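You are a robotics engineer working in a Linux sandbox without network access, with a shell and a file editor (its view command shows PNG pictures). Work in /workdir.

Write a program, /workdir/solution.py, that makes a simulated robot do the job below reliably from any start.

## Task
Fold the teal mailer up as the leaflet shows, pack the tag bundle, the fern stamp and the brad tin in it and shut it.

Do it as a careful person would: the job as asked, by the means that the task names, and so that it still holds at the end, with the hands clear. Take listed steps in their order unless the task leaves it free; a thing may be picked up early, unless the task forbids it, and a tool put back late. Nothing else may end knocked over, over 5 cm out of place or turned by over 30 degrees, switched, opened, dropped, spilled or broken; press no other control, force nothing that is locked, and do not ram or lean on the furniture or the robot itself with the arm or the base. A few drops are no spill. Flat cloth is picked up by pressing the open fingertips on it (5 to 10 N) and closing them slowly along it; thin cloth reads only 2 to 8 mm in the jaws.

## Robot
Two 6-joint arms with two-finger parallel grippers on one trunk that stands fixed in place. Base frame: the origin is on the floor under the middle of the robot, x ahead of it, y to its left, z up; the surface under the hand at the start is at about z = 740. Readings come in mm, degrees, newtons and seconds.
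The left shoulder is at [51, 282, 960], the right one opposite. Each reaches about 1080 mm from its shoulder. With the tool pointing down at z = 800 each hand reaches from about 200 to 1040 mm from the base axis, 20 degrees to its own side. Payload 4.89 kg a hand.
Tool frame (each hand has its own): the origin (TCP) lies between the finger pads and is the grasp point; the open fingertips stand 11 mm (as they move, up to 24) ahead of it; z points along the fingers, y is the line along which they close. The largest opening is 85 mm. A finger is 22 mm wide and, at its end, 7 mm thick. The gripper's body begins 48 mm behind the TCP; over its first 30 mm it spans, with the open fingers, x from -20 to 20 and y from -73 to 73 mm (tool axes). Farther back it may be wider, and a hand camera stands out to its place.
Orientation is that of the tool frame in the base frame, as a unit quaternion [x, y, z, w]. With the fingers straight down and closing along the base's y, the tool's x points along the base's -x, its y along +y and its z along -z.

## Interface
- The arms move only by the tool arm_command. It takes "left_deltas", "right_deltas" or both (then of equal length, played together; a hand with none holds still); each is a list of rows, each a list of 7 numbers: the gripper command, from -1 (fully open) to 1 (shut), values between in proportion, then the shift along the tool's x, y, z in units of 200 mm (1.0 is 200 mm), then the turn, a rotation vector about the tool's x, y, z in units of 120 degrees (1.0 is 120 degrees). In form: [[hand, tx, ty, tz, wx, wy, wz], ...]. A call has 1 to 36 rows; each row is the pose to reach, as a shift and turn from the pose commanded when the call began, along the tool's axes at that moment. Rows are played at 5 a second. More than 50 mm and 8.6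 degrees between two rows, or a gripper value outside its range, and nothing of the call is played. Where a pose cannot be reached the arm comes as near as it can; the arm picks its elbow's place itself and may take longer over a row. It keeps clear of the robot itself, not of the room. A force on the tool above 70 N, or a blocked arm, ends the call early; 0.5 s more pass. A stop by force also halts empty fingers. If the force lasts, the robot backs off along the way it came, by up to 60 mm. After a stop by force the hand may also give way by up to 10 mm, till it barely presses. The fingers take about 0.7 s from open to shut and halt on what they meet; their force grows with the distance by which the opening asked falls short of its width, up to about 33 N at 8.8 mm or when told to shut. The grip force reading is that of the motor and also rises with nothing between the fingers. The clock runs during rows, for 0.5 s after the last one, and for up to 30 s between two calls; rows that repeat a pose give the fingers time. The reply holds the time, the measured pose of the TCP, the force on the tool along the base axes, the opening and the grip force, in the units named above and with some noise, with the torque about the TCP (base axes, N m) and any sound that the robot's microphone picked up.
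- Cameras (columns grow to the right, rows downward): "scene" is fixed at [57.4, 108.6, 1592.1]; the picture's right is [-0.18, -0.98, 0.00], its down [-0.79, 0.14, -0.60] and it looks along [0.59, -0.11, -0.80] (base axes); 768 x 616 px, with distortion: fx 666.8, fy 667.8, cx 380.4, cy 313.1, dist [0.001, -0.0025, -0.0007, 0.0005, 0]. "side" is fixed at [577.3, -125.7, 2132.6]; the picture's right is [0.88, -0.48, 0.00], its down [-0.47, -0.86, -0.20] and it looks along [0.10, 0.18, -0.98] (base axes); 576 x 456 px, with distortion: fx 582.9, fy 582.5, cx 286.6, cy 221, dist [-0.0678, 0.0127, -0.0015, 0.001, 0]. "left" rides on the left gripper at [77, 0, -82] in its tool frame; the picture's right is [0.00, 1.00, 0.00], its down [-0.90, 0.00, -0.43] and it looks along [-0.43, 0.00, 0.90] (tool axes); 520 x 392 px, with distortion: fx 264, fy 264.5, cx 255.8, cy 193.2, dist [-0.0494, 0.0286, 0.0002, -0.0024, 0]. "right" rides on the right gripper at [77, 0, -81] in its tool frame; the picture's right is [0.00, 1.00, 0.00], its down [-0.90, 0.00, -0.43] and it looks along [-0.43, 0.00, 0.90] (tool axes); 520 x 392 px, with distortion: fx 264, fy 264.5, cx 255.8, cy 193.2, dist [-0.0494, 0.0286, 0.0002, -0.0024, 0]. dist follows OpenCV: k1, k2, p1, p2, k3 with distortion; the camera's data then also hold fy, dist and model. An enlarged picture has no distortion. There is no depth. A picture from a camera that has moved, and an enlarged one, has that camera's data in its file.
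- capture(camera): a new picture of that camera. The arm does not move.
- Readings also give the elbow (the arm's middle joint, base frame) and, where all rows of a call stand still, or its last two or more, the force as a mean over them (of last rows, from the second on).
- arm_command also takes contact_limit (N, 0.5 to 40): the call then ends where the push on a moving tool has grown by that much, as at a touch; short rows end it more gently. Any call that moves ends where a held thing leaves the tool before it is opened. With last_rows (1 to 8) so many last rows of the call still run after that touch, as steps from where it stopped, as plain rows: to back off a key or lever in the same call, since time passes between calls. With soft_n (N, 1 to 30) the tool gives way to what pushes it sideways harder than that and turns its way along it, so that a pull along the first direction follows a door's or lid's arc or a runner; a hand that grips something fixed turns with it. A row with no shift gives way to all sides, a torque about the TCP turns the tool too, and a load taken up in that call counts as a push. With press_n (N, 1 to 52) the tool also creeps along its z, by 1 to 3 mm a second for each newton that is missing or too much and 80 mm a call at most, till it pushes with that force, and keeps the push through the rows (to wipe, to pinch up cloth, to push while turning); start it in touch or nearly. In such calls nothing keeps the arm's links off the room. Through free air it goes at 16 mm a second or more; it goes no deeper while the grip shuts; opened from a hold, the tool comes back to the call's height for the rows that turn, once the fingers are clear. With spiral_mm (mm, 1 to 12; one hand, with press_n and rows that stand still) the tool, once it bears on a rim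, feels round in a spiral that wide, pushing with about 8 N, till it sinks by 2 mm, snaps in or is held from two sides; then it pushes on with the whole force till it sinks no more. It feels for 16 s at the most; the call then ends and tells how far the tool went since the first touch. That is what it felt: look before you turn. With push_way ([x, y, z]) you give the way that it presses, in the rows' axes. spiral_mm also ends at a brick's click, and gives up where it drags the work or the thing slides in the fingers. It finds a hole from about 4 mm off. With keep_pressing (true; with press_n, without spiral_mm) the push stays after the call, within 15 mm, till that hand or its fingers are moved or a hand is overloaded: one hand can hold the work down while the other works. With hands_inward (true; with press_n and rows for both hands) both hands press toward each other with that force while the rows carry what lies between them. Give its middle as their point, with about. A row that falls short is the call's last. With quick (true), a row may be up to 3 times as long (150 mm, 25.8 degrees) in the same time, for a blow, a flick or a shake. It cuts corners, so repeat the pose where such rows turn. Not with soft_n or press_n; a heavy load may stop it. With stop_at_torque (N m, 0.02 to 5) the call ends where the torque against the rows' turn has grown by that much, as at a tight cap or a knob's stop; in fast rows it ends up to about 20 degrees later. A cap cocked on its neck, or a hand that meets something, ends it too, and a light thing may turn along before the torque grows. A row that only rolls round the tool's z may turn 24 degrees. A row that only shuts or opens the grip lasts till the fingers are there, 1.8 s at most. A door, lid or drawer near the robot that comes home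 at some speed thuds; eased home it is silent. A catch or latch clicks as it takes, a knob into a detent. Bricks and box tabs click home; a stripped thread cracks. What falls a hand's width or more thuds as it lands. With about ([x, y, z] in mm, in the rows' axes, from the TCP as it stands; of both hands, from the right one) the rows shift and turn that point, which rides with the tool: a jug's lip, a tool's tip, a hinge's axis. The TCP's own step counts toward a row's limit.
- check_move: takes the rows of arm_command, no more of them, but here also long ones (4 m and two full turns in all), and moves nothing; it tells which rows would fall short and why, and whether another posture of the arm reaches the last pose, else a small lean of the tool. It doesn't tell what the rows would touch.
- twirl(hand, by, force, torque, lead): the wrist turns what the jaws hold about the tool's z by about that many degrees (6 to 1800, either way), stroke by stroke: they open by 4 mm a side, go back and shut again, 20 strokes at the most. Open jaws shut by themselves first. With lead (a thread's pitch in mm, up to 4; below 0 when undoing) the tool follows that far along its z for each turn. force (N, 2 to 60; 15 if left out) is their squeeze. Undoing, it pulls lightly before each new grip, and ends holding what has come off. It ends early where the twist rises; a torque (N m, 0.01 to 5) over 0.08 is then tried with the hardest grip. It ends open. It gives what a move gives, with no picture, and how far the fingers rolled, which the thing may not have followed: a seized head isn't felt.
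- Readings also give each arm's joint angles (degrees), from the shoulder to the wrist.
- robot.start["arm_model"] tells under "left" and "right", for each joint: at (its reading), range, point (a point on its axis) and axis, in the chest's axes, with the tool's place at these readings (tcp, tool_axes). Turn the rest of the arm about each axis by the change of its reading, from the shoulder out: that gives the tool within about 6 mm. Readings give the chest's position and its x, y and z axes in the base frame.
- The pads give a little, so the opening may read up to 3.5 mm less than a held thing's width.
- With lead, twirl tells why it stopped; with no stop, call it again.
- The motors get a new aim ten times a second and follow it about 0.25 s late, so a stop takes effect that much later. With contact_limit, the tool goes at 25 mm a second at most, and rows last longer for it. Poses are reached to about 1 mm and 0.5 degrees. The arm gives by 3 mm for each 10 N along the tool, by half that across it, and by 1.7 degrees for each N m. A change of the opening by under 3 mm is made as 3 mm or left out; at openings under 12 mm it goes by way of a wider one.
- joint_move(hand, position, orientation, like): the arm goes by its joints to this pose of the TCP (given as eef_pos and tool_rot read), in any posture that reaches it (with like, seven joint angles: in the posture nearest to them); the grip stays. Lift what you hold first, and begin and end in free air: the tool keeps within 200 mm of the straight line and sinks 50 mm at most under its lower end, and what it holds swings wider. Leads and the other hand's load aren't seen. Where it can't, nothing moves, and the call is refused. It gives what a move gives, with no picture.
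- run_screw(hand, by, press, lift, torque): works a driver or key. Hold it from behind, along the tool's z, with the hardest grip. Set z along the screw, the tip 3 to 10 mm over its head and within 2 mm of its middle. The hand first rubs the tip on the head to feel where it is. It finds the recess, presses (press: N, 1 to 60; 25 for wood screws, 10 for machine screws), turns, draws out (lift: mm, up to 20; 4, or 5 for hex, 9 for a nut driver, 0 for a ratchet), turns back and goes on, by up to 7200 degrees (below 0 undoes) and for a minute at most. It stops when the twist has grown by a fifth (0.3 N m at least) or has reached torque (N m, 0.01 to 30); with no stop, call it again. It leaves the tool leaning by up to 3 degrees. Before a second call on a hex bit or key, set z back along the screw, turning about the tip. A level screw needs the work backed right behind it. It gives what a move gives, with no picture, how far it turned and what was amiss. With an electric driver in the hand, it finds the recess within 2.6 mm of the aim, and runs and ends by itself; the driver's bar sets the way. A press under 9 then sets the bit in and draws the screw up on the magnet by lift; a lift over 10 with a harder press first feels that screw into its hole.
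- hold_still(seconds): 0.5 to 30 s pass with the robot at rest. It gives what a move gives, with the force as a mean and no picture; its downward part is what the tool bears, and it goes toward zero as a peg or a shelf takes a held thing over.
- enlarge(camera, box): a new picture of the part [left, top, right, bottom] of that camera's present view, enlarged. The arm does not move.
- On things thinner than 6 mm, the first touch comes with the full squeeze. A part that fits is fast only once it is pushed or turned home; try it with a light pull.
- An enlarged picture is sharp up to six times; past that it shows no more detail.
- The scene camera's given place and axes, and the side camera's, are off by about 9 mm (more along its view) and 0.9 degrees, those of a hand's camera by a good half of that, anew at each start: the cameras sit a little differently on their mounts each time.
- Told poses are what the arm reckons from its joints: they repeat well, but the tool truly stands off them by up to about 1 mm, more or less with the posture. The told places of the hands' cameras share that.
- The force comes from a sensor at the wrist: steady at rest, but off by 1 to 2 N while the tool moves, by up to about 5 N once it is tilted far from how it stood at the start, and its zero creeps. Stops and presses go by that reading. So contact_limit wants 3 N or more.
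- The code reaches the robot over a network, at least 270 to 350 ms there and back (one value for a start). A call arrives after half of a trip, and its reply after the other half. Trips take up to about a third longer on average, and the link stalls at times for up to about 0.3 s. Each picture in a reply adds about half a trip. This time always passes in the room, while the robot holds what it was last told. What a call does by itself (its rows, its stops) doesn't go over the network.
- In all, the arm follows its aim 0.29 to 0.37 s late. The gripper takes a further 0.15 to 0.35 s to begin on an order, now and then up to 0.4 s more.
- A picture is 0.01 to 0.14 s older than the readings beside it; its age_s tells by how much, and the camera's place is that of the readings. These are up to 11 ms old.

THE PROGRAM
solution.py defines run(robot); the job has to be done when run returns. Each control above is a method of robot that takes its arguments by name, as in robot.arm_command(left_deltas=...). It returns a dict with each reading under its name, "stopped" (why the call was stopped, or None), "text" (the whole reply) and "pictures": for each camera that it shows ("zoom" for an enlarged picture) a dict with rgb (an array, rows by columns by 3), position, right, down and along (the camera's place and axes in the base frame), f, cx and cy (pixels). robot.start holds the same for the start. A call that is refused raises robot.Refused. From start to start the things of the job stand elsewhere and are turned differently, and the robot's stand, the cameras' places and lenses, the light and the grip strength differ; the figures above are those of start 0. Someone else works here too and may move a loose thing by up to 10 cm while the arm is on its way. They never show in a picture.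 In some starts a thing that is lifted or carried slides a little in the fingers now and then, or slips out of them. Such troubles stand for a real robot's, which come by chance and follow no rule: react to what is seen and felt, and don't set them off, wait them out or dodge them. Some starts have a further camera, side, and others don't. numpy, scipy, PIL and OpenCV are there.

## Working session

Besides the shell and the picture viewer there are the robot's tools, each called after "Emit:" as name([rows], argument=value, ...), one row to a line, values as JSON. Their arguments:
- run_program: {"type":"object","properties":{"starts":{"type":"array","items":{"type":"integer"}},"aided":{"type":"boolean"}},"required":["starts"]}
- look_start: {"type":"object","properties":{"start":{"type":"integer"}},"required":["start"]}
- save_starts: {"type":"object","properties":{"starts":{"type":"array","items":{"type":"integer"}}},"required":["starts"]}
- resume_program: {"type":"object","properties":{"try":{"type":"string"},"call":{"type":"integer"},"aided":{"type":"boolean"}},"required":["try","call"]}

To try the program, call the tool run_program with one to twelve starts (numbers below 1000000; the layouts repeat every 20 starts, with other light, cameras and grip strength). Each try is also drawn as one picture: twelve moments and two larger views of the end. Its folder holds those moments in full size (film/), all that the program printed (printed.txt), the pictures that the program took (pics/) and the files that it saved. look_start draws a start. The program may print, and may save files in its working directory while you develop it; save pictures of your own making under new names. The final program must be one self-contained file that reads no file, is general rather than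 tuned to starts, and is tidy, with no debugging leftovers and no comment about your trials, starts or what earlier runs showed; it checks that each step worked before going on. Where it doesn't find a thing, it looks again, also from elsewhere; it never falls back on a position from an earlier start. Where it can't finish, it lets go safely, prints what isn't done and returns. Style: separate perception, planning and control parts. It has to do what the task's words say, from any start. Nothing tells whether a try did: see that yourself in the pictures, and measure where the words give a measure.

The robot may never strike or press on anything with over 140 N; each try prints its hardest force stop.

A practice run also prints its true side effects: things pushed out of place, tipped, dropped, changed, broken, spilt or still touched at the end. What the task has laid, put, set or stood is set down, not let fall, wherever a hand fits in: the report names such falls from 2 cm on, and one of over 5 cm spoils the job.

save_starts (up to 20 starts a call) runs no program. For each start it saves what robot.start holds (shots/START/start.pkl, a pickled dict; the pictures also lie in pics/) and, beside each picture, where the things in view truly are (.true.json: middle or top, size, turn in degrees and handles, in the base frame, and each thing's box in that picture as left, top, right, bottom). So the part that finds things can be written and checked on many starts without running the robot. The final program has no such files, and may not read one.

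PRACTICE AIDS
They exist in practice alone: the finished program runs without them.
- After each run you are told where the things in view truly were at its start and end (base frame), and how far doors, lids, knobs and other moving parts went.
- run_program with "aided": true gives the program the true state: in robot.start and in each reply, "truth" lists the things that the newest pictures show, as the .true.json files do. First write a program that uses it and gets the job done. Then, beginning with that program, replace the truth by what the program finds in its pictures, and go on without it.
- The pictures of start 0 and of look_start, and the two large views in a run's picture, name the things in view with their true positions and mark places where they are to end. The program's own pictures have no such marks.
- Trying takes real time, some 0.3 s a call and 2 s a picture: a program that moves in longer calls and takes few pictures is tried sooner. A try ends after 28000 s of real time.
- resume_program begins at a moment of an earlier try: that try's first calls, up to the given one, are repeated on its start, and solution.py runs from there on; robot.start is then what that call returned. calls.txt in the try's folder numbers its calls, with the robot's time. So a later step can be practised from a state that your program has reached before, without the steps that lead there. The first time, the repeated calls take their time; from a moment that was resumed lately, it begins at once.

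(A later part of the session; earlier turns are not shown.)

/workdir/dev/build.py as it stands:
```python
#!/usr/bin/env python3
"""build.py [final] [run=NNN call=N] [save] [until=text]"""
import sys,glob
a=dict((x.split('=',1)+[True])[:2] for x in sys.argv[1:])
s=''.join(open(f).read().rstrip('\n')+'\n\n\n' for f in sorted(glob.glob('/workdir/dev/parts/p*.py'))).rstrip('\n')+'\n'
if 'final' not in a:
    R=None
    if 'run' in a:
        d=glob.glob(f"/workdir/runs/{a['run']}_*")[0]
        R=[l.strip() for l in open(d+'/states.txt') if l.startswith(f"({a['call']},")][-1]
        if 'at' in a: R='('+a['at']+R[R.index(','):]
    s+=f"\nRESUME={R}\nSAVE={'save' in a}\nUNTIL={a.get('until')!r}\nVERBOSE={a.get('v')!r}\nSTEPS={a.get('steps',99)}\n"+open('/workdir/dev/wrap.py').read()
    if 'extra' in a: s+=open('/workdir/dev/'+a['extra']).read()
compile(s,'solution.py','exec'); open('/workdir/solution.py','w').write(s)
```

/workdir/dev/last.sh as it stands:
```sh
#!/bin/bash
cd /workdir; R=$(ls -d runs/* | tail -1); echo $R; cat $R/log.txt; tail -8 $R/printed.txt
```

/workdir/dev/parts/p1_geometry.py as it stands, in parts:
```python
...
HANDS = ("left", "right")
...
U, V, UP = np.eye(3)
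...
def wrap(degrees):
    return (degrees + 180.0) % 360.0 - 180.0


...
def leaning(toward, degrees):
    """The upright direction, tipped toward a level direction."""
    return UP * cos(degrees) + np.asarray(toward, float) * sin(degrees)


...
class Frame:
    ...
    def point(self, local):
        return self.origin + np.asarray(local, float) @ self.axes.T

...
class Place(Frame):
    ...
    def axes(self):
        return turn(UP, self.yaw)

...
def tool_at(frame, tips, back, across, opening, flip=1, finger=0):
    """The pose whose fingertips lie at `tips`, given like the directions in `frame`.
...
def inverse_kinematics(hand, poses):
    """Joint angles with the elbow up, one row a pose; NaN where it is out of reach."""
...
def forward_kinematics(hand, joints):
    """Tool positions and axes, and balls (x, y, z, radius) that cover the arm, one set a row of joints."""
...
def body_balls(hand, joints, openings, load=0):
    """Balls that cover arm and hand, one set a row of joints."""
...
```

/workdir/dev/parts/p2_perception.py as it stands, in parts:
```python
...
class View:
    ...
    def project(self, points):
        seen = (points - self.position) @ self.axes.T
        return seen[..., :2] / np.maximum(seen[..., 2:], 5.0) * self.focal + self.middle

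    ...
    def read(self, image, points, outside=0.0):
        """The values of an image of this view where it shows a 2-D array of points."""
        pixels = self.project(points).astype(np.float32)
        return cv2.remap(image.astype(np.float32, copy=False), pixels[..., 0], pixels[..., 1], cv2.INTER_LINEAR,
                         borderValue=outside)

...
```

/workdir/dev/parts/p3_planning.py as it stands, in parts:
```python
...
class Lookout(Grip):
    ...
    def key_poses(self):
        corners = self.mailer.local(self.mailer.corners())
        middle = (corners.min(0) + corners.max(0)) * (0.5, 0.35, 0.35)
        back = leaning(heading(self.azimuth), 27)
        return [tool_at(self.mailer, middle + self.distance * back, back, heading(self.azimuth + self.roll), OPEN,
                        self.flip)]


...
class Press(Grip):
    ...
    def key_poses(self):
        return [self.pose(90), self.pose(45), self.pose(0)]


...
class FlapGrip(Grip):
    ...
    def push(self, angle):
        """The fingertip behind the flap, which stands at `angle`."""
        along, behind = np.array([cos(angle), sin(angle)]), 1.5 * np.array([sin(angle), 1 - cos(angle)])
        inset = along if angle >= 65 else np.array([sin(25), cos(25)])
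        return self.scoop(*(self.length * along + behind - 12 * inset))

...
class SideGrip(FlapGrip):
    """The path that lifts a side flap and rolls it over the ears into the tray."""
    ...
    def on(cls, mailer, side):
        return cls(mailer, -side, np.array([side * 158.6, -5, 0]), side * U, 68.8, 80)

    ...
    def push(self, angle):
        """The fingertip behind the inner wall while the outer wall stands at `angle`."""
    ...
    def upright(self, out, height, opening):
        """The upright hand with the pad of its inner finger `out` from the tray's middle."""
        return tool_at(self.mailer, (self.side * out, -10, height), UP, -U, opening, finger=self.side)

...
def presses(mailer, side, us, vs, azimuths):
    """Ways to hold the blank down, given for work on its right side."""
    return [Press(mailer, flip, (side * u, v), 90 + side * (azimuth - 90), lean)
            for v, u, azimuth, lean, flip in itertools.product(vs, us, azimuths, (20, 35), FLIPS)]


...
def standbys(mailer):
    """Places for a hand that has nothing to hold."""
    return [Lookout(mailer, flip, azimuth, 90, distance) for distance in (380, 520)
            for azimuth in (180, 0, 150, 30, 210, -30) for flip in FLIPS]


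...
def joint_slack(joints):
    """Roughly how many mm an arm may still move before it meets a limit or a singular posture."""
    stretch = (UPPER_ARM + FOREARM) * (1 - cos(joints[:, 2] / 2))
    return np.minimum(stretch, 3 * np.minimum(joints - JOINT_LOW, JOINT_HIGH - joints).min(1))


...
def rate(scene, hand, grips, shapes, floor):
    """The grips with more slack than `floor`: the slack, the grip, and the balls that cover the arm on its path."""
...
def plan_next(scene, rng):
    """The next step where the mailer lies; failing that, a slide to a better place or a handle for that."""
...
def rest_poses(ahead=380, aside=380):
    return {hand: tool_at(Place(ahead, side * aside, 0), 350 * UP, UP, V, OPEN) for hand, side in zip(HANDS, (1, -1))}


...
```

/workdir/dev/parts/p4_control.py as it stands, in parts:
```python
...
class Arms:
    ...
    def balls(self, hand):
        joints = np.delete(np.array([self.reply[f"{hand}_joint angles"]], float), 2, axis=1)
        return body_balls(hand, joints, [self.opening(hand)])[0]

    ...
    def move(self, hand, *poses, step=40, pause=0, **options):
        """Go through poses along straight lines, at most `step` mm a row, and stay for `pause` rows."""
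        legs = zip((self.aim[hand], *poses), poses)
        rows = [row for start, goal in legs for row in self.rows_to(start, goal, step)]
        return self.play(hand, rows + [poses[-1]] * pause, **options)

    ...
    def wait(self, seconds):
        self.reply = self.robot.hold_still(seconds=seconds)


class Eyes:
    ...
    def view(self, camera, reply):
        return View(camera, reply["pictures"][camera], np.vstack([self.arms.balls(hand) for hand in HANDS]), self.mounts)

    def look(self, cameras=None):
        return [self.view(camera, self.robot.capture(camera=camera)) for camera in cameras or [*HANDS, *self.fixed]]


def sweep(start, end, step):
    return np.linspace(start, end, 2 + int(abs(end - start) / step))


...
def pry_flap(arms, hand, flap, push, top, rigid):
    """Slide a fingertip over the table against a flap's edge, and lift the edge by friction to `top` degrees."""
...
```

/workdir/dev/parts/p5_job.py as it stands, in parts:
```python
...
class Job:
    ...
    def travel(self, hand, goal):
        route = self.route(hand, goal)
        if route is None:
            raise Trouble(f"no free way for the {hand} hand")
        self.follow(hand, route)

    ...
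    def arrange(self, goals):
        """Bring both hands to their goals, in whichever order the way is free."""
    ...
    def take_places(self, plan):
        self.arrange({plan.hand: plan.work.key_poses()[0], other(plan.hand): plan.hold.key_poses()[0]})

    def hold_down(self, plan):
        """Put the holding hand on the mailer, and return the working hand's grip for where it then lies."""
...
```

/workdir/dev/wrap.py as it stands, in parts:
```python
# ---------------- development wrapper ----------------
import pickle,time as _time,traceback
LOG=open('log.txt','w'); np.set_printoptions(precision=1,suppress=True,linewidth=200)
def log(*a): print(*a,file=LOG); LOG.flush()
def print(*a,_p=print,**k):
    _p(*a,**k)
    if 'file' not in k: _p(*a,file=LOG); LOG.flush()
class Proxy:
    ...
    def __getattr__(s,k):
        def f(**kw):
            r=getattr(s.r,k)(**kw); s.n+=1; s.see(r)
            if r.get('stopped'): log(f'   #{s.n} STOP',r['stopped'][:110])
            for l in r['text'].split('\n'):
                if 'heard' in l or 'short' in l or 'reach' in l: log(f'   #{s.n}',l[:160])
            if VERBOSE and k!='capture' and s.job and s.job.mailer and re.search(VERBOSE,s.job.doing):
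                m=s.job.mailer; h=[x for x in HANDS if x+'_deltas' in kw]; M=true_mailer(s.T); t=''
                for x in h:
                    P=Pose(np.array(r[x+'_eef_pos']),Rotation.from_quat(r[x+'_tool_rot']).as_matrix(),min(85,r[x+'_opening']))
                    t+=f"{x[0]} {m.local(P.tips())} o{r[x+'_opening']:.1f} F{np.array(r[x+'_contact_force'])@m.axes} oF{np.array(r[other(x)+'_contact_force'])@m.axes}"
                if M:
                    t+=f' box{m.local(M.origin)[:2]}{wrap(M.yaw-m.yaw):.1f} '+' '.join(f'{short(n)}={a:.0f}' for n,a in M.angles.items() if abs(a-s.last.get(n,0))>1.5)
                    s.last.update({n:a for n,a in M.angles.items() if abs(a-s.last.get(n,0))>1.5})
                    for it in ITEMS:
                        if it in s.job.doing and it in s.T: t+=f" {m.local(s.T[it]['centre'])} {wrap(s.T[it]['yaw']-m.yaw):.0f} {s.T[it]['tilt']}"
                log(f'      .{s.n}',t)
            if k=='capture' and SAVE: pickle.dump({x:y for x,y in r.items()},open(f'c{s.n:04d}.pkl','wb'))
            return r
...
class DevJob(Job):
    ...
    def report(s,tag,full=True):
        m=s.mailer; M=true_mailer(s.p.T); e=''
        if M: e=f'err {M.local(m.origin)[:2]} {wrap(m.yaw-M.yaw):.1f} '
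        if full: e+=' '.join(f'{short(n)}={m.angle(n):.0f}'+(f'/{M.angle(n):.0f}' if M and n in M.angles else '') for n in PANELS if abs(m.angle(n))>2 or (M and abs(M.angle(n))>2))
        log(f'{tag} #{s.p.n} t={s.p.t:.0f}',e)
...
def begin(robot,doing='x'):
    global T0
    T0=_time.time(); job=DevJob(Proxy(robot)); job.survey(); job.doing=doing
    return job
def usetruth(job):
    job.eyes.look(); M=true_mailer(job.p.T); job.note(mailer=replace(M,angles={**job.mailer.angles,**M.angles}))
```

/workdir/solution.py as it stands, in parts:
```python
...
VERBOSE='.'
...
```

```bash
cd /workdir; dev/last.sh | cut -c1-200
```

```text
runs/045_start13
truth #301 t=860 err [0. 0.] 0.0 F=86 B=90/90 feL=88/88 beL=90/90 feR=90/90 beR=90/90 oR=90/90 tR=69/69 iR=109/109
      .302 r [ 82.9 -10.   84.7] o0.0 F[ 0.7 -0.5  0.5] oF[-0.8  0.4 20.3] box[0. 0.]0.0 B=90 feL=88 beL=90 feR=90 beR=90 oR=90 tR=69 iR=109
      .303 r [ 83.4 -10.3  75.4] o0.0 F[ 0.1 -0.3  1.6] oF[-0.6  0.3 19.7] box[0. 0.]0.0 
      .304 r [ 83.2 -10.5  71.5] o0.0 F[-0.4 -2.4  8.1] oF[-0.4  0.6 20. ] box[0.2 0.1]0.0 
      .305 r [ 83.2 -10.4  71.3] o0.0 F[ 0.2 -5.1 13.2] oF[-0.7  0.9 19.8] box[0.2 0.1]0.0 
      .306 r [ 83.1 -10.3  71.1] o0.0 F[-0.9 -4.4 18.6] oF[ 0.1  1.1 19.9] box[0.2 0.1]0.0 
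      .307 r [ 83.3 -10.2  71. ] o0.0 F[-1.3 -6.2 24.4] oF[ 0.1  1.5 19.4] box[0.2 0.1]0.0 
      .308 r [ 83.2 -10.1  71. ] o0.0 F[-1.9 -7.9 30.5] oF[ 0.4  1.1 19.1] box[0.2 0.1]0.0 
      .309 r [ 83.  -10.3  84.5] o0.0 F[ 0.4 -0.4  0.2] oF[-0.6  0.2 20. ] box[0.1 0.3]0.0 
```

```bash
cd /workdir; cat > dev/x1.py <<'E'
def run(robot):
    job=begin(robot); arms=job.arms; usetruth(job); job.report('truth')
    m=job.mailer; h='right'
    side=SideGrip.on(job.mailer,1)
    arms.move(h,side.upright(83,150,85))
    log({k:v for k,v in job.p.T.items() if 'right' in k and ('inner' in k or 'outer' in k or 'top' in k)})
    for k,(tips,back,across) in enumerate([((20,0,130),leaning(-U,10),V),((60,-10,120),UP,-U)]):
      for flip in (1,-1):
        P=tool_at(m,tips,back,across,85,flip)
        cam=P.axes[:,0]@m.axes
        if (cam[0]<-.5 if k==0 else cam[1]<-.5):
            try: job.travel(h,P)
            except Trouble as t: log(t); continue
            r=job.p.capture(camera=h); v=job.eyes.view(h,r)
            px=v.project(m.point([(82,-55,0),(82,55,0),(82,55,75),(82,-55,75),(50,55,0),(50,-55,0)]))
            lo=np.clip(px.min(0)-10,0,None); hi=np.minimum(px.max(0)+10,(519,391))
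            z=job.p.enlarge(camera=h,box=[int(lo[0]),int(lo[1]),int(hi[0]),int(hi[1])])
            cv2.imwrite(f'z{k}.png',z['pictures']['zoom']['rgb'][...,::-1])
E
python3 dev/build.py run=043 call=233 at=299 save extra=x1.py
```

```text
(no output)
```

Emit:
resume_program(try="044_start13", call=299, aided=true)

```text
start 13: the program ran to its end; ended at 880 s after 9 calls; force stops 0; side effects: swap box is still touched; swap box left back ear is still touched; swap box left side is still touched; swap box left front ear is still touched; picture: runs/046_start13/film.png
truly, at the start (base frame, mm): teal mailer middle [580.0, 102.0, 741.0], turned -42.0 degrees; tag bundle middle [836.0, -73.0, 748.0], turned -153.0 degrees; teal mailer inside top [583.0, 105.0, 743.0], turned -42.0 degrees; fern stamp middle [654.0, -94.0, 748.0], turned 26.0 degrees; brad tin middle [746.0, -175.0, 748.0], turned 73.0 degrees; teal mailer left outer wall middle [489.0, 183.0, 741.0], turned to -0.0 degrees (shut 90.0, open 0.0); teal mailer left back ear middle [556.0, 236.0, 741.0], turned to 0.0 degrees (shut 90.0, open 0.0); teal mailer left wall top middle [462.0, 208.0, 741.0], turned to -0.0 degrees (shut 90.0, open 0.0); teal mailer back wall middle [637.0, 165.0, 741.0], turned to -0.0 degrees (shut 90.0, open 0.0); teal mailer left front ear middle [444.0, 112.0, 741.0], turned to -0.0 degrees (shut 90.0, open 0.0); teal mailer left inner wall middle [435.0, 232.0, 741.0], turned to -0.0 degrees (shut 90.0, open 0.0); teal mailer right front ear middle [604.0, -32.0, 741.0], turned to -0.0 degrees (shut 90.0, open 0.0); teal mailer front wall middle [524.0, 39.0, 741.0], turned to 0.0 degrees (shut 90.0, open 0.0); teal mailer left lid wing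 middle [617.0, 295.0, 741.0], turned to 0.0 degrees (shut 90.0, open 0.0); teal mailer right inner wall middle [725.0, -28.0, 741.0], turned to -0.0 degrees (shut 90.0, open 0.0); teal mailer lid middle [693.0, 227.0, 741.0], turned to -0.0 degrees (shut 90.0, open 0.0)
truly, at the end (base frame, mm): teal mailer middle [541.0, 215.0, 742.0], turned -34.0 degrees; tag bundle middle [836.0, -73.0, 748.0], turned -153.0 degrees; teal mailer inside top [543.0, 219.0, 743.0], turned -34.0 degrees; fern stamp middle [654.0, -94.0, 748.0], turned 26.0 degrees; brad tin middle [746.0, -175.0, 748.0], turned 73.0 degrees; teal mailer left back ear middle [486.0, 287.0, 773.0], turned to 90.5 degrees (shut 90.0, open 0.0); teal mailer left front ear middle [451.0, 236.0, 776.0], turned to 88.3 degrees (shut 90.0, open 0.0); teal mailer left outer wall middle [439.0, 283.0, 742.0], turned to 0.5 degrees (shut 90.0, open 0.0); teal mailer right inner wall middle [622.0, 161.0, 810.0], turned to 64.9 degrees (shut 90.0, open 0.0); teal mailer right lid wing middle [653.0, 201.0, 858.0], turned to 0.1 degrees (shut 90.0, open 0.0); teal mailer left wall top middle [409.0, 304.0, 742.0], turned to -0.0 degrees (shut 90.0, open 0.0); teal mailer lid middle [569.0, 258.0, 859.0], turned to 0.4 degrees (shut 90.0, open 0.0); teal mailer back wall middle [569.0, 258.0, 775.0], turned to 90.0 degrees (shut 90.0, open 0.0); teal mailer left lid wing middle [484.0, 315.0, 858.0], turned to 0.1 degrees (shut 90.0, open 0.0); teal mailer right front ear middle [594.0, 140.0, 776.0], turned to 86.7 degrees (shut 90.0, open 0.0); teal mailer right wall top middle [648.0, 143.0, 798.0], turned to 47.1 degrees (shut 90.0, open 0.0)
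truly, parts that move: teal mailer left outer wall turns from 90 (shut) to 0 (open) degrees: -0 at the start, -0 to 0.6 on the way, 0.5 at the end; teal mailer left back ear turns from 90 (shut) to 0 (open) degrees: 0 at the start, 0 to 90.6 on the way, 90.5 at the end; teal mailer left wall top turns from 90 (shut) to 0 (open) degrees: -0 at the start, -0 to -0 on the way, -0 at the end; teal mailer back wall turns from 90 (shut) to 0 (open) degrees: -0 at the start, -0 to 90 on the way, 90 at the end; teal mailer left front ear turns from 90 (shut) to 0 (open) degrees: -0 at the start, -0 to 88.5 on the way, 88.3 at the end; teal mailer left inner wall turns from 90 (shut) to 0 (open) degrees: -0 at the start, -0 to -0 on the way, -0 at the end; teal mailer right front ear turns from 90 (shut) to 0 (open) degrees: -0 at the start, -0 to 89.5 on the way, 86.7 at the end; teal mailer front wall turns from 90 (shut) to 0 (open) degrees: 0 at the start, 0 to 82.7 on the way, 82.7 at the end
```

```bash
cd /workdir; dev/last.sh | cut -c1-1500; ls runs/046*/
```

```text
runs/046_start13
truth #301 t=860 err [0. 0.] 0.0 F=86 B=90/90 feL=88/88 beL=90/90 feR=90/90 beR=89 oR=90/90 tR=69/69 iR=109/109
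{'teal mailer right wall top': {'name': 'teal mailer right wall top', 'centre': [611.0, 168.0, 810.0], 'moves': 'turns', 'axis': [-0.56, -0.83, 0.0], 'pivot': [614.0, 166.0, 809.0], 'now': 69.3, 'shut_open': [90.0, 0.0]}, 'teal mailer right inner wall': {'name': 'teal mailer right inner wall', 'centre': [608.0, 170.0, 778.0], 'handles': [[607.0, 170.0, 753.0]], 'moves': 'turns', 'axis': [-0.56, -0.83, 0.0], 'pivot': [608.0, 170.0, 811.0], 'now': 109.4, 'shut_open': [90.0, 0.0]}, 'teal mailer right outer wall': {'name': 'teal mailer right outer wall', 'centre': [614.0, 166.0, 775.0], 'moves': 'turns', 'axis': [-0.56, -0.83, 0.0], 'pivot': [613.0, 166.0, 742.0], 'now': 89.9, 'shut_open': [90.0, 0.0]}}
c0300.pkl
c0301.pkl
c0304.pkl
c0307.pkl
calls.txt
film
film.png
log.txt
pics
printed.txt
solution.py
z0.png
z1.png
```

```bash
cd /workdir; python3 -c "
import cv2,numpy as np
a=[cv2.imread(f'runs/046_start13/z{k}.png') for k in (0,1)]
print([x.shape for x in a])
a=[cv2.resize(x,(int(x.shape[1]*600/x.shape[0]),600)) for x in a]
cv2.imwrite('tmp/o.png',np.hstack(a))"
```

```text
[(392, 520, 3), (392, 520, 3)]
```

View /workdir/tmp/o.png

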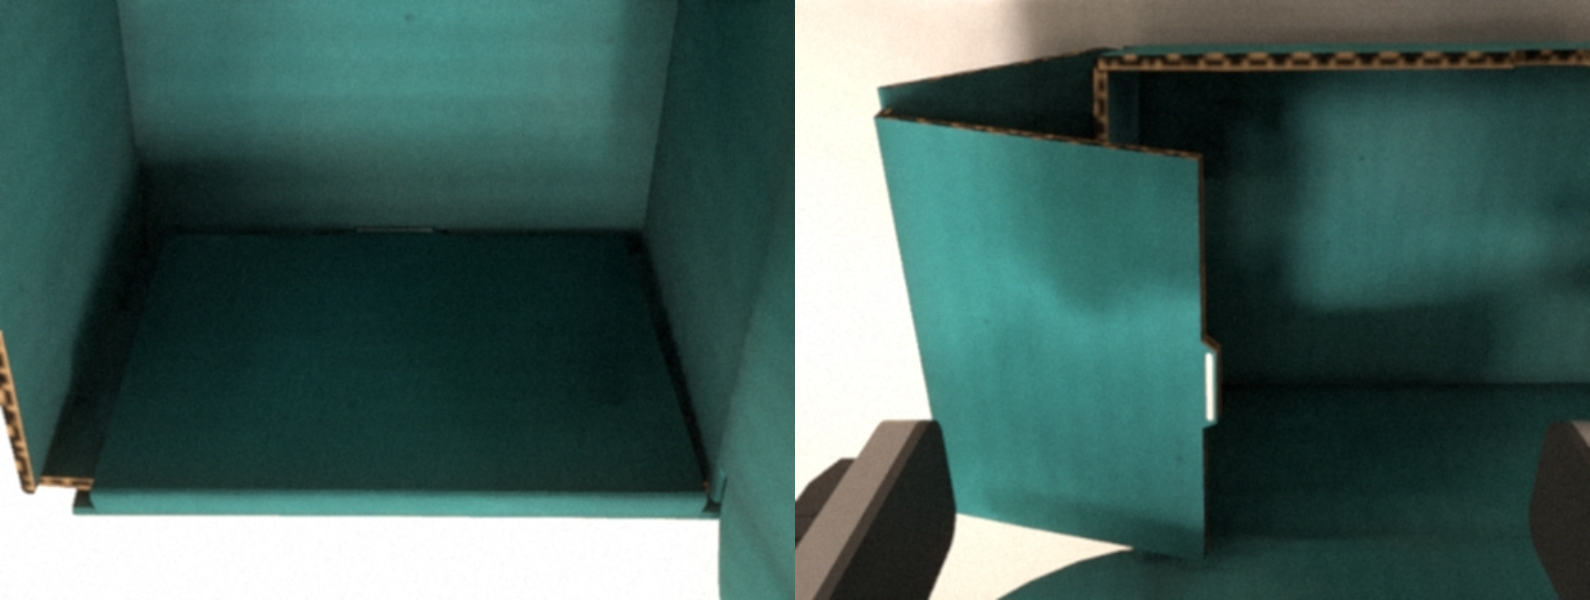

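```bash
cd /workdir; for r in 027 028 029 030 031; do echo $r; grep -n " F=" runs/${r}_start13/log.txt | sed -e 's/L\[[^]]*\] R\[[^]]*\]//; s/box \[[^]]*\]//' | cut -c1-110 | awk 'NR<=24 || NR%6==0'; done | head -90; grep -n "front\|Front" dev/e1[3-7].py dev/steps0.py | head -30
```

```text
027
028
029
9:lifted #27 t=53.9   1 0 F=29
10: rest #28 t=55.8   1 0 F=8
11: over #29 t=62.4   1 0 F=141 eLF=-12 eRF=-12
12: dwelt #30 t=88.3   1 0 F=143 eLF=-18 eRF=-18
13: free #31 t=91.8   1 0 F=85 eLF=-7 eRF=-7
15:fork 6.8 #35 t=100.5   1 0 F=85 eLF=-7 eRF=-6
16: ear 30 6.5 #36 t=103.4   1 0 F=88 eLF=-7 eRF=23
17: ear 60 6.5 #37 t=105.4   1 0 F=88 eLF=-7 eRF=55
18: ear 90 6.5 #38 t=107.4   1 0 F=87 eLF=-7 eRF=88
19: ear 120 6.5 #39 t=109.4   1 0 F=87 eLF=-7 eRF=121
20: ear 135 6.5 #40 t=111.3   1 0 F=83 eLF=-7 eRF=134
21: ear 150 6.5 #41 t=113.3   1 0 F=80 eLF=-7 eRF=148
22: dwelt #42 t=129.2   1 0 F=80 eLF=-7 eRF=148
23: ear free #44 t=134.4   1 0 F=80 eLF=-7 eRF=88
36:lifted #85 t=229.4   0 0 F=80 eRF=88 eLB=39 eRB=89
37: rest #86 t=231.8   0 0 F=80 eRF=88 eLB=15 eRB=89
38: over #87 t=239.1   0 0 F=80 eRF=88 eLB=169 eRB=89
39: free #88 t=242.9   0 0 F=80 eRF=88 eLB=89 eRB=89
41:fork 5.1 #93 t=261.9   0 0 F=86 eRF=88 eLB=89 eRB=89
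42: ear 30 5.1 #94 t=263.9   0 0 F=89 eLF=27 eRF=88 eLB=89 eRB=89
43: ear 60 5.1 #95 t=265.9   0 0 F=89 eLF=57 eRF=88 eLB=89 eRB=89
44: ear 90 5.1 #96 t=267.8   0 0 F=88 eLF=86 eRF=88 eLB=89 eRB=89
45: ear 120 5.1 #97 t=269.8   0 0 F=87 eLF=117 eRF=88 eLB=89 eRB=89
46: ear 135 5.1 #98 t=271.8   0 0 F=85 eLF=131 eRF=88 eLB=89 eRB=89
72: raise 40 #145 t=386.6   -0 0 F=85 B=87 eLF=88 eLB=90 oR=32 tR=19 iR=15 wR=-1
030
2:start #3 t=398.2   -0 0 F=85 B=88 eLF=88 eLB=90 tR=9 iR=7
3:167,92,85 o=86.1 #4 t=401.4   -0 0 F=85 B=88 eLF=88 eLB=90 oR=23 tR=30 iR=28
4:132,108,85 o=86.1 #6 t=403.5   -0 0 F=85 B=88 eLF=88 eLB=90 oR=38 tR=34 iR=30 wR=-1
11:45,54,50 o=50.5 #16 t=418.0   -0 0 F=85 eLF=88 eRF=89 eLB=90 eRB=89 oR=87 tR=87 iR=28 wR=-1
12:47,44,46 o=46.4 #17 t=420.2   -0 0 F=85 eLF=88 eRF=89 eLB=90 eRB=89 oR=89 tR=95 iR=31 wR=-1
13:55,36,37 o=38.1 #18 t=422.2   1 0 F=85 B=88 eLF=88 eRF=89 eLB=90 eRB=89 oR=88 tR=95 iR=44
14:66,34,25 o=25.7 #19 t=423.6   1 0 F=85 eLF=88 eRF=90 eLB=90 eRB=89 oR=89 tR=96 iR=59 wR=-1
031
2:58,34,36 o=35.9 #2 t=430.3   0 0 F=85 B=89 eLF=88 eRF=89 eLB=90 eRB=89 oL=1 oR=88 tR=83 iR=63
3:56,16,38 o=39.2 #3 t=432.2   0 0 F=85 B=89 eLF=88 eRF=89 eLB=90 eRB=89 oL=1 oR=89 tR=88 iR=66
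4:66,16,26 o=26.5 #4 t=433.8   0 0 F=85 B=89 eLF=88 eRF=89 eLB=90 eRB=89 oL=1 oR=89 tR=89 iR=75
5:80,16,0 o=9.2 #5 t=435.4   -1 0 F=85 B=89 eLF=89 eRF=90 eLB=91 eRB=90 oL=1 oR=90 tR=69 iR=111
6:83,16,0 o=9.2 #6 t=436.9   -1 0 F=85 B=89 eLF=89 eRF=90 eLB=91 eRB=90 oL=1 oR=90 tR=70 iR=111
7:83,19,0 o=9.2 #7 t=438.5   -1 0 F=85 B=89 eLF=90 eRF=90 eLB=91 eRB=90 oL=1 oR=90 tR=69 iR=111
8:83,22,0 o=9.2 #8 t=440.1   -1 1 F=85 B=90 eLF=90 eRF=90 eLB=91 eRB=90 oL=1 oR=90 tR=69 iR=111
dev/e13.py:3:    front_ear(b,X,'right',1)
dev/e14.py:8:    front_ear(b,X,'left',-1)
dev/e15.py:6:    front_ear(b,X,'right',1)
dev/e15.py:15:    front_ear(b,X,'left',-1)
dev/e15.py:20:    side_up(b,'right',camfront([Side(X,1,-25,s) for s in (1,-1)]))
dev/e16.py:7:    front_ear(b,X,'right',1)
dev/e16.py:16:    front_ear(b,X,'left',-1)
dev/e16.py:21:    side_up(b,'right',camfront([Side(X,1,-5,s) for s in (1,-1)]))
dev/steps0.py:99:    """fork on the front ear of side su: wall at th, ear at a, tips s above the wall's hinge"""
dev/steps0.py:103:def front_ear(b,X,h,su,a1=150,dwell=15):
dev/steps0.py:149:def camfront(Fs): return [f for f in Fs if (f.X.B.T@f.pose(0,0).R[:,0])[1]<0][0]
dev/steps0.py:154:    ref={'teal mailer':(0,0),'teal mailer front wall':(0,-51.5),'teal mailer back wall':(0,51.5),'teal mailer left outer wall':(-88.2,0),'teal mailer right outer wall':(88.2,0)}
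dev/steps0.py:157:    ax=[np.degrees(np.arctan2(T[k]['axis'][1],T[k]['axis'][0]))+d for k,d in (('teal mailer back wall',0),('teal mailer front wall',180),('teal mailer left outer wall',-90),('teal mailer right outer wall',90)) if k in T]
```

```bash
cd /workdir; cat > dev/x1.py <<'E'
def run(robot):
    job=begin(robot); arms=job.arms
    plan=plan_next(job.scene,job.rng); log(plan.step,plan.hand); hand=plan.hand
    job.doing='-'
    job.take_places(plan); flap=job.hold_down(plan)
    pry_flap(arms,hand,flap,8,33,rigid=True); job.doing='x'
    a0=15
    for most,dwell in ((150,0),(150,10),(150,30),(155,15),(160,15),(165,15)):
        log(most,dwell)
        arms.move(hand,*(flap.push(a) for a in sweep(a0,most,5)),pause=1)
        if dwell: arms.wait(dwell)
        arms.move(hand,*(flap.push(a) for a in sweep(most,70,8)),pause=4); a0=70
        if most==155: arms.wait(20)
    job.eyes.look()
E
sed -i "s/if abs(a-s.last.get(n,0))>1.5)/if abs(a-s.last.get(n,0))>THR)/; s/if abs(a-s.last.get(n,0))>1.5})/if abs(a-s.last.get(n,0))>THR})/; s/f'{short(n)}={a:.0f}' for n,a in M.angles/f'{short(n)}={a:.1f}' for n,a in M.angles/; s/^import pickle,time as _time,traceback/import pickle,time as _time,traceback\nTHR=0.9/" dev/wrap.py; python3 dev/build.py run=043 call=99 v=x extra=x1.py
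```

```text
(no output)
```

Emit:
resume_program(try="043_start13", call=99, aided=true)

```text
start 13: the program ran to its end; ended at 571 s after 43 calls; force stops 0; side effects: swap box is still touched; swap box front is still touched; swap box back is still touched; picture: runs/047_start13/film.png
truly, at the start (base frame, mm): teal mailer middle [580.0, 102.0, 741.0], turned -42.0 degrees; tag bundle middle [836.0, -73.0, 748.0], turned -153.0 degrees; teal mailer inside top [583.0, 105.0, 743.0], turned -42.0 degrees; fern stamp middle [654.0, -94.0, 748.0], turned 26.0 degrees; brad tin middle [746.0, -175.0, 748.0], turned 73.0 degrees; teal mailer left outer wall middle [489.0, 183.0, 741.0], turned to -0.0 degrees (shut 90.0, open 0.0); teal mailer left back ear middle [556.0, 236.0, 741.0], turned to 0.0 degrees (shut 90.0, open 0.0); teal mailer left wall top middle [462.0, 208.0, 741.0], turned to -0.0 degrees (shut 90.0, open 0.0); teal mailer back wall middle [637.0, 165.0, 741.0], turned to -0.0 degrees (shut 90.0, open 0.0); teal mailer left front ear middle [444.0, 112.0, 741.0], turned to -0.0 degrees (shut 90.0, open 0.0); teal mailer left inner wall middle [435.0, 232.0, 741.0], turned to -0.0 degrees (shut 90.0, open 0.0); teal mailer right front ear middle [604.0, -32.0, 741.0], turned to -0.0 degrees (shut 90.0, open 0.0); teal mailer front wall middle [524.0, 39.0, 741.0], turned to 0.0 degrees (shut 90.0, open 0.0); teal mailer left lid wing middle [617.0, 295.0, 741.0], turned to 0.0 degrees (shut 90.0, open 0.0); teal mailer right inner wall middle [725.0, -28.0, 741.0], turned to -0.0 degrees (shut 90.0, open 0.0); teal mailer lid middle [693.0, 227.0, 741.0], turned to -0.0 degrees (shut 90.0, open 0.0)
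truly, at the end (base frame, mm): teal mailer middle [540.0, 216.0, 741.0], turned -33.0 degrees; tag bundle middle [836.0, -73.0, 748.0], turned -153.0 degrees; teal mailer inside top [543.0, 219.0, 743.0], turned -33.0 degrees; fern stamp middle [654.0, -94.0, 748.0], turned 26.0 degrees; brad tin middle [746.0, -175.0, 748.0], turned 73.0 degrees; teal mailer back wall middle [586.0, 288.0, 741.0], turned to 0.0 degrees (shut 90.0, open 0.0); teal mailer front wall middle [513.0, 172.0, 775.0], turned to 89.9 degrees (shut 90.0, open 0.0); teal mailer right front ear middle [592.0, 105.0, 774.0], turned to -36.5 degrees (shut 90.0, open 0.0); teal mailer left back ear middle [495.0, 344.0, 742.0], turned to 0.2 degrees (shut 90.0, open 0.0); teal mailer left outer wall middle [438.0, 282.0, 742.0], turned to 0.1 degrees (shut 90.0, open 0.0); teal mailer left front ear middle [418.0, 217.0, 773.0], turned to -36.5 degrees (shut 90.0, open 0.0); teal mailer left wall top middle [407.0, 302.0, 742.0], turned to -0.0 degrees (shut 90.0, open 0.0); teal mailer right back ear middle [657.0, 240.0, 764.0], turned to 89.3 degrees (shut 90.0, open 0.0); teal mailer lid middle [631.0, 358.0, 742.0], turned to 0.1 degrees (shut 90.0, open 0.0); teal mailer right outer wall middle [643.0, 150.0, 742.0], turned to 0.0 degrees (shut 90.0, open 0.0); teal mailer left lid wing middle [545.0, 412.0, 742.0], turned to 0.1 degrees (shut 90.0, open 0.0)
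truly, parts that move: teal mailer left outer wall turns from 90 (shut) to 0 (open) degrees: -0 at the start, -0 to 0.1 on the way, 0.1 at the end; teal mailer left back ear turns from 90 (shut) to 0 (open) degrees: 0 at the start, 0 to 0.2 on the way, 0.2 at the end; teal mailer left wall top turns from 90 (shut) to 0 (open) degrees: -0 at the start, -0 to -0 on the way, -0 at the end; teal mailer back wall turns from 90 (shut) to 0 (open) degrees: -0 at the start, -0.3 to -0 on the way, 0 at the end; teal mailer left front ear turns from 90 (shut) to 0 (open) degrees: -0 at the start, -64.9 to 0.1 on the way, -36.5 at the end; teal mailer left inner wall turns from 90 (shut) to 0 (open) degrees: -0 at the start, -0 to -0 on the way, -0 at the end; teal mailer right front ear turns from 90 (shut) to 0 (open) degrees: -0 at the start, -64.9 to -0 on the way, -36.5 at the end; teal mailer front wall turns from 90 (shut) to 0 (open) degrees: 0 at the start, 0 to 157 on the way, 89.9 at the end
```

```bash
cd /workdir; dev/last.sh | cut -c1-200
```

```text
runs/047_start13
fold the front wall up right
   aim moved=0.7 ov=0.97 #105 t=375 err [-0.5  0.1] 0.1 
   aim moved=0.8 ov=0.98 #110 t=381 err [-1.2  0.2] 0.1 
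150 0
      .122 r [44.7  7.5 41. ] o31.3 F[ 0.1 -5.9  8.9] oF[-0.1  0.2 27.9] box[1.4 2.4]1.1 F=142.4 feL=-14.8 feR=-14.8 beR=89.4
      .123 r [ 44.7 -58.7  59.2] o30.5 F[-0.6 -0.8  0.3] oF[-0.6 -0.7 28.4] box[1.3 2.5]1.1 F=74.4 feL=-2.8 feR=-2.8
150 10
      .124 r [44.7  7.8 40.7] o30.8 F[-0.6 -6.1  9.1] oF[-0.4 -0.1 27.8] box[1.3 2.5]1.1 F=142.5 feL=-15.6 feR=-15.6
      .125  box[1.4 2.7]1.1 feL=-18.9 feR=-18.9
      .126 r [ 44.5 -58.2  59.2] o30.5 F[-0.9 -0.7  0.3] oF[-0.9 -0.5 28.4] box[1.4 2.7]1.1 F=85.3 feL=-7.5 feR=-7.5
150 30
      .127 r [44.5  7.6 39.9] o30.8 F[-1.4 -5.5  8.2] oF[-1.   0.1 27.5] box[1.4 2.7]1.1 F=143.2 feL=-18.1 feR=-18.1
      .128  box[1.8 3.2]1.1 feL=-19.8 feR=-19.8
      .129 r [ 45.  -58.5  59.3] o30.5 F[-0.8 -0.6  0.1] oF[-1.3 -0.2 28.3] box[1.8 3.2]1.1 F=85.6 feL=-8.4 feR=-8.4
155 15
      .130 r [44.6  9.8 37.6] o31.3 F[-1.2 -8.  11. ] oF[-0.9  0.  27.8] box[1.7 3.3]1.1 F=146.3 feL=-25.6 feR=-25.6
      .131  box[1.9 3.4]1.1 feL=-27.9 feR=-27.9
      .132 r [ 45.1 -58.3  58.9] o30.5 F[-0.9 -0.8  0.7] oF[-1.6  0.5 28.2] box[1.9 3.4]1.1 F=87.9 feL=-13.3 feR=-13.3
      .133  box[1.9 3.4]1.1 
160 15
      .134 r [44.8 10.7 34.6] o31.3 F[-1.7 -9.5 13.2] oF[-1.1  0.9 27.3] box[1.9 3.4]1.1 F=149.7 feL=-36.4 feR=-36.4
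      .135  box[1.9 3.4]1.1 F=153.6 feL=-53.7 feR=-53.7
      .136 r [ 44.7 -58.1  59.2] o30.5 F[-1. -1.  0.] oF[-1.5  0.1 28. ] box[1.9 3.4]1.1 F=89.9 feL=-29.2 feR=-29.2
165 15
      .137 r [44.4 13.2 28.6] o31.3 F[-1.4 -8.  11.2] oF[-1.4  0.8 27.4] box[1.9 3.4]1.1 F=156.9 feL=-63.9 feR=-63.9
      .138  box[2. 4.]1.1 feL=-64.9 feR=-64.9
      .139 r [ 44.8 -58.4  59.9] o30.8 F[-1.4 -1.1  3.1] oF[-1.6  0.5 27.9] box[2. 4.]1.1 F=89.9 feL=-36.5 feR=-36.5
```

```bash
cd /workdir; python3 - <<'E'
s=open('dev/wrap.py').read()
s=s.replace("""            if VERBOSE and""","""            if 'would meet' in r['text'] and k=='arm_command':
                a,b=[body_balls(h,np.delete(np.array([r[h+'_joint angles']],float),2,1),[min(85,r[h+'_opening'])])[0] for h in HANDS]
                g=cdist(a[:,:3],b[:,:3])-a[:,3:]-b[:,3]; i,j=np.unravel_index(g.argmin(),g.shape); log('      gap',g.min().round(1),i,j,r['left_joint angles'],r['right_joint angles'])
            if VERBOSE and""")
open('dev/wrap.py','w').write(s)
E
cat > dev/x1.py <<'E'
def run(robot):
    job=begin(robot); arms=job.arms; rng=job.rng; R=job.p.r
    data=[]
    for rest in range(6):
        hold=standbys(job.mailer)+presses(job.mailer,1,(-35,),(36,),(0,45,90))
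        rated=rate(job.scene,'right',hold,[job.mailer],20)
        g=rated[rng.integers(len(rated))][1]
        try: job.arrange({'left':rest_poses()['left'],'right':g.key_poses()[0]})
        except Trouble as t: log(t); continue
        B=arms.balls('right'); n=0
        for _ in range(4000):
            j=inverse_kinematics('left',[arms.aim['left']])+rng.normal(0,1,6)*(25,20,25,25,20,50)
            if joint_slack(j)[0]<20: continue
            b=body_balls('left',j,[85]); 
            gm=cdist(b[0,:,:3],B[:,:3])-b[0,:,3:]-B[:,3]
            if not 0<gm.min()<90 or b[0,:,2].min()<800: continue
            p,a,_=forward_kinematics('left',j); aim=arms.aim['left']
            row=[-1,*(p[0]-aim.position)@aim.axes/200,*Rotation.from_matrix(aim.axes.T@a[0]).as_rotvec(degrees=True)/120]
            r=R.check_move(left_deltas=[[float(x) for x in row]])
            i,k=np.unravel_index(gm.argmin(),gm.shape)
            if n==0 and rest==0: log(r.keys()); log(r['text'][:600])
            data.append((round(gm.min()),int(i),int(k),'other arm' in r['text'],r['text'][:300])); n+=1
            if n>=40: break
    pickle.dump(data,open('gaps.pkl','wb'))
    log(sorted([d[:3] for d in data if d[3]])); log(sorted([d[:3] for d in data if not d[3] and d[0]<45]))
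E
python3 dev/build.py run=043 call=58 extra=x1.py
```

```text
(no output)
```

Emit:
resume_program(try="043_start13", call=58, aided=true)

```text
start 13: the program ran to its end; ended at 307 s after 175 calls; force stops 0; side effects: none; picture: runs/048_start13/film.png
truly, at the start (base frame, mm): teal mailer middle [580.0, 102.0, 741.0], turned -42.0 degrees; tag bundle middle [836.0, -73.0, 748.0], turned -153.0 degrees; teal mailer inside top [583.0, 105.0, 743.0], turned -42.0 degrees; fern stamp middle [654.0, -94.0, 748.0], turned 26.0 degrees; brad tin middle [746.0, -175.0, 748.0], turned 73.0 degrees; teal mailer left outer wall middle [489.0, 183.0, 741.0], turned to -0.0 degrees (shut 90.0, open 0.0); teal mailer left back ear middle [556.0, 236.0, 741.0], turned to 0.0 degrees (shut 90.0, open 0.0); teal mailer left wall top middle [462.0, 208.0, 741.0], turned to -0.0 degrees (shut 90.0, open 0.0); teal mailer back wall middle [637.0, 165.0, 741.0], turned to -0.0 degrees (shut 90.0, open 0.0); teal mailer left front ear middle [444.0, 112.0, 741.0], turned to -0.0 degrees (shut 90.0, open 0.0); teal mailer left inner wall middle [435.0, 232.0, 741.0], turned to -0.0 degrees (shut 90.0, open 0.0); teal mailer right front ear middle [604.0, -32.0, 741.0], turned to -0.0 degrees (shut 90.0, open 0.0); teal mailer front wall middle [524.0, 39.0, 741.0], turned to 0.0 degrees (shut 90.0, open 0.0); teal mailer left lid wing middle [617.0, 295.0, 741.0], turned to 0.0 degrees (shut 90.0, open 0.0); teal mailer right inner wall middle [725.0, -28.0, 741.0], turned to -0.0 degrees (shut 90.0, open 0.0); teal mailer lid middle [693.0, 227.0, 741.0], turned to -0.0 degrees (shut 90.0, open 0.0)
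truly, at the end (base frame, mm): teal mailer middle [580.0, 102.0, 742.0], turned -42.0 degrees; tag bundle middle [836.0, -73.0, 748.0], turned -153.0 degrees; teal mailer inside top [583.0, 105.0, 743.0], turned -42.0 degrees; fern stamp middle [654.0, -94.0, 748.0], turned 26.0 degrees; brad tin middle [746.0, -175.0, 748.0], turned 73.0 degrees; teal mailer right wall top middle [698.0, -4.0, 742.0], turned to -0.0 degrees (shut 90.0, open 0.0); teal mailer right outer wall middle [671.0, 21.0, 742.0], turned to 0.0 degrees (shut 90.0, open 0.0); teal mailer right back ear middle [699.0, 107.0, 764.0], turned to 89.4 degrees (shut 90.0, open 0.0); teal mailer right inner wall middle [725.0, -28.0, 742.0], turned to -0.0 degrees (shut 90.0, open 0.0); teal mailer right front ear middle [605.0, -32.0, 742.0], turned to -0.0 degrees (shut 90.0, open 0.0); teal mailer left inner wall middle [435.0, 232.0, 742.0], turned to -0.0 degrees (shut 90.0, open 0.0); teal mailer front wall middle [524.0, 39.0, 742.0], turned to -0.0 degrees (shut 90.0, open 0.0); teal mailer left wall top middle [462.0, 208.0, 742.0], turned to -0.0 degrees (shut 90.0, open 0.0); teal mailer back wall middle [637.0, 165.0, 741.0], turned to -0.0 degrees (shut 90.0, open 0.0); teal mailer right lid wing middle [768.0, 159.0, 742.0], turned to 0.0 degrees (shut 90.0, open 0.0); teal mailer left outer wall middle [489.0, 184.0, 742.0], turned to 0.0 degrees (shut 90.0, open 0.0)
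truly, parts that move: teal mailer left outer wall turns from 90 (shut) to 0 (open) degrees: -0 at the start, -0 to -0 on the way, 0 at the end; teal mailer left back ear turns from 90 (shut) to 0 (open) degrees: 0 at the start, 0 to 0.1 on the way, 0.1 at the end; teal mailer left wall top turns from 90 (shut) to 0 (open) degrees: -0 at the start, -0 to -0 on the way, -0 at the end; teal mailer back wall turns from 90 (shut) to 0 (open) degrees: -0 at the start, -0 to -0 on the way, -0 at the end; teal mailer left front ear turns from 90 (shut) to 0 (open) degrees: -0 at the start, -0 to -0 on the way, 0 at the end; teal mailer left inner wall turns from 90 (shut) to 0 (open) degrees: -0 at the start, -0 to -0 on the way, -0 at the end; teal mailer right front ear turns from 90 (shut) to 0 (open) degrees: -0 at the start, -0 to -0 on the way, -0 at the end; teal mailer front wall turns from 90 (shut) to 0 (open) degrees: 0 at the start, 0 to 0 on the way, -0 at the end
```

```bash
cd /workdir; dev/last.sh | cut -c1-2500
```

```text
runs/048_start13
dict_keys(['stopped', 'text', 'every row is in reach', 'truth', 'pictures'])
every row is in reach
[(1, 25, 37), (1, 28, 25), (1, 36, 25), (5, 26, 25), (5, 35, 4), (9, 33, 21), (10, 45, 21), (15, 6, 20), (16, 35, 6), (21, 45, 25), (23, 37, 6), (31, 6, 20), (32, 25, 21), (51, 25, 21), (55, 40, 25), (61, 33, 25), (89, 40, 25)]
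[(1, 25, 21), (2, 33, 28), (2, 36, 38), (4, 27, 30), (6, 40, 25), (14, 40, 25), (15, 35, 23), (16, 33, 30), (22, 40, 37), (23, 24, 6), (24, 43, 32), (25, 25, 25), (26, 43, 30), (27, 25, 27), (27, 33, 25), (29, 32, 6), (29, 37, 32), (29, 44, 32), (30, 30, 21), (30, 40, 21), (32, 33, 22), (33, 25, 37), (35, 40, 21), (36, 26, 30), (39, 32, 32), (40, 32, 21), (41, 25, 35), (41, 35, 44), (43, 25, 25), (43, 26, 6), (43, 40, 6), (43, 42, 6), (44, 25, 21), (44, 33, 25)]
```

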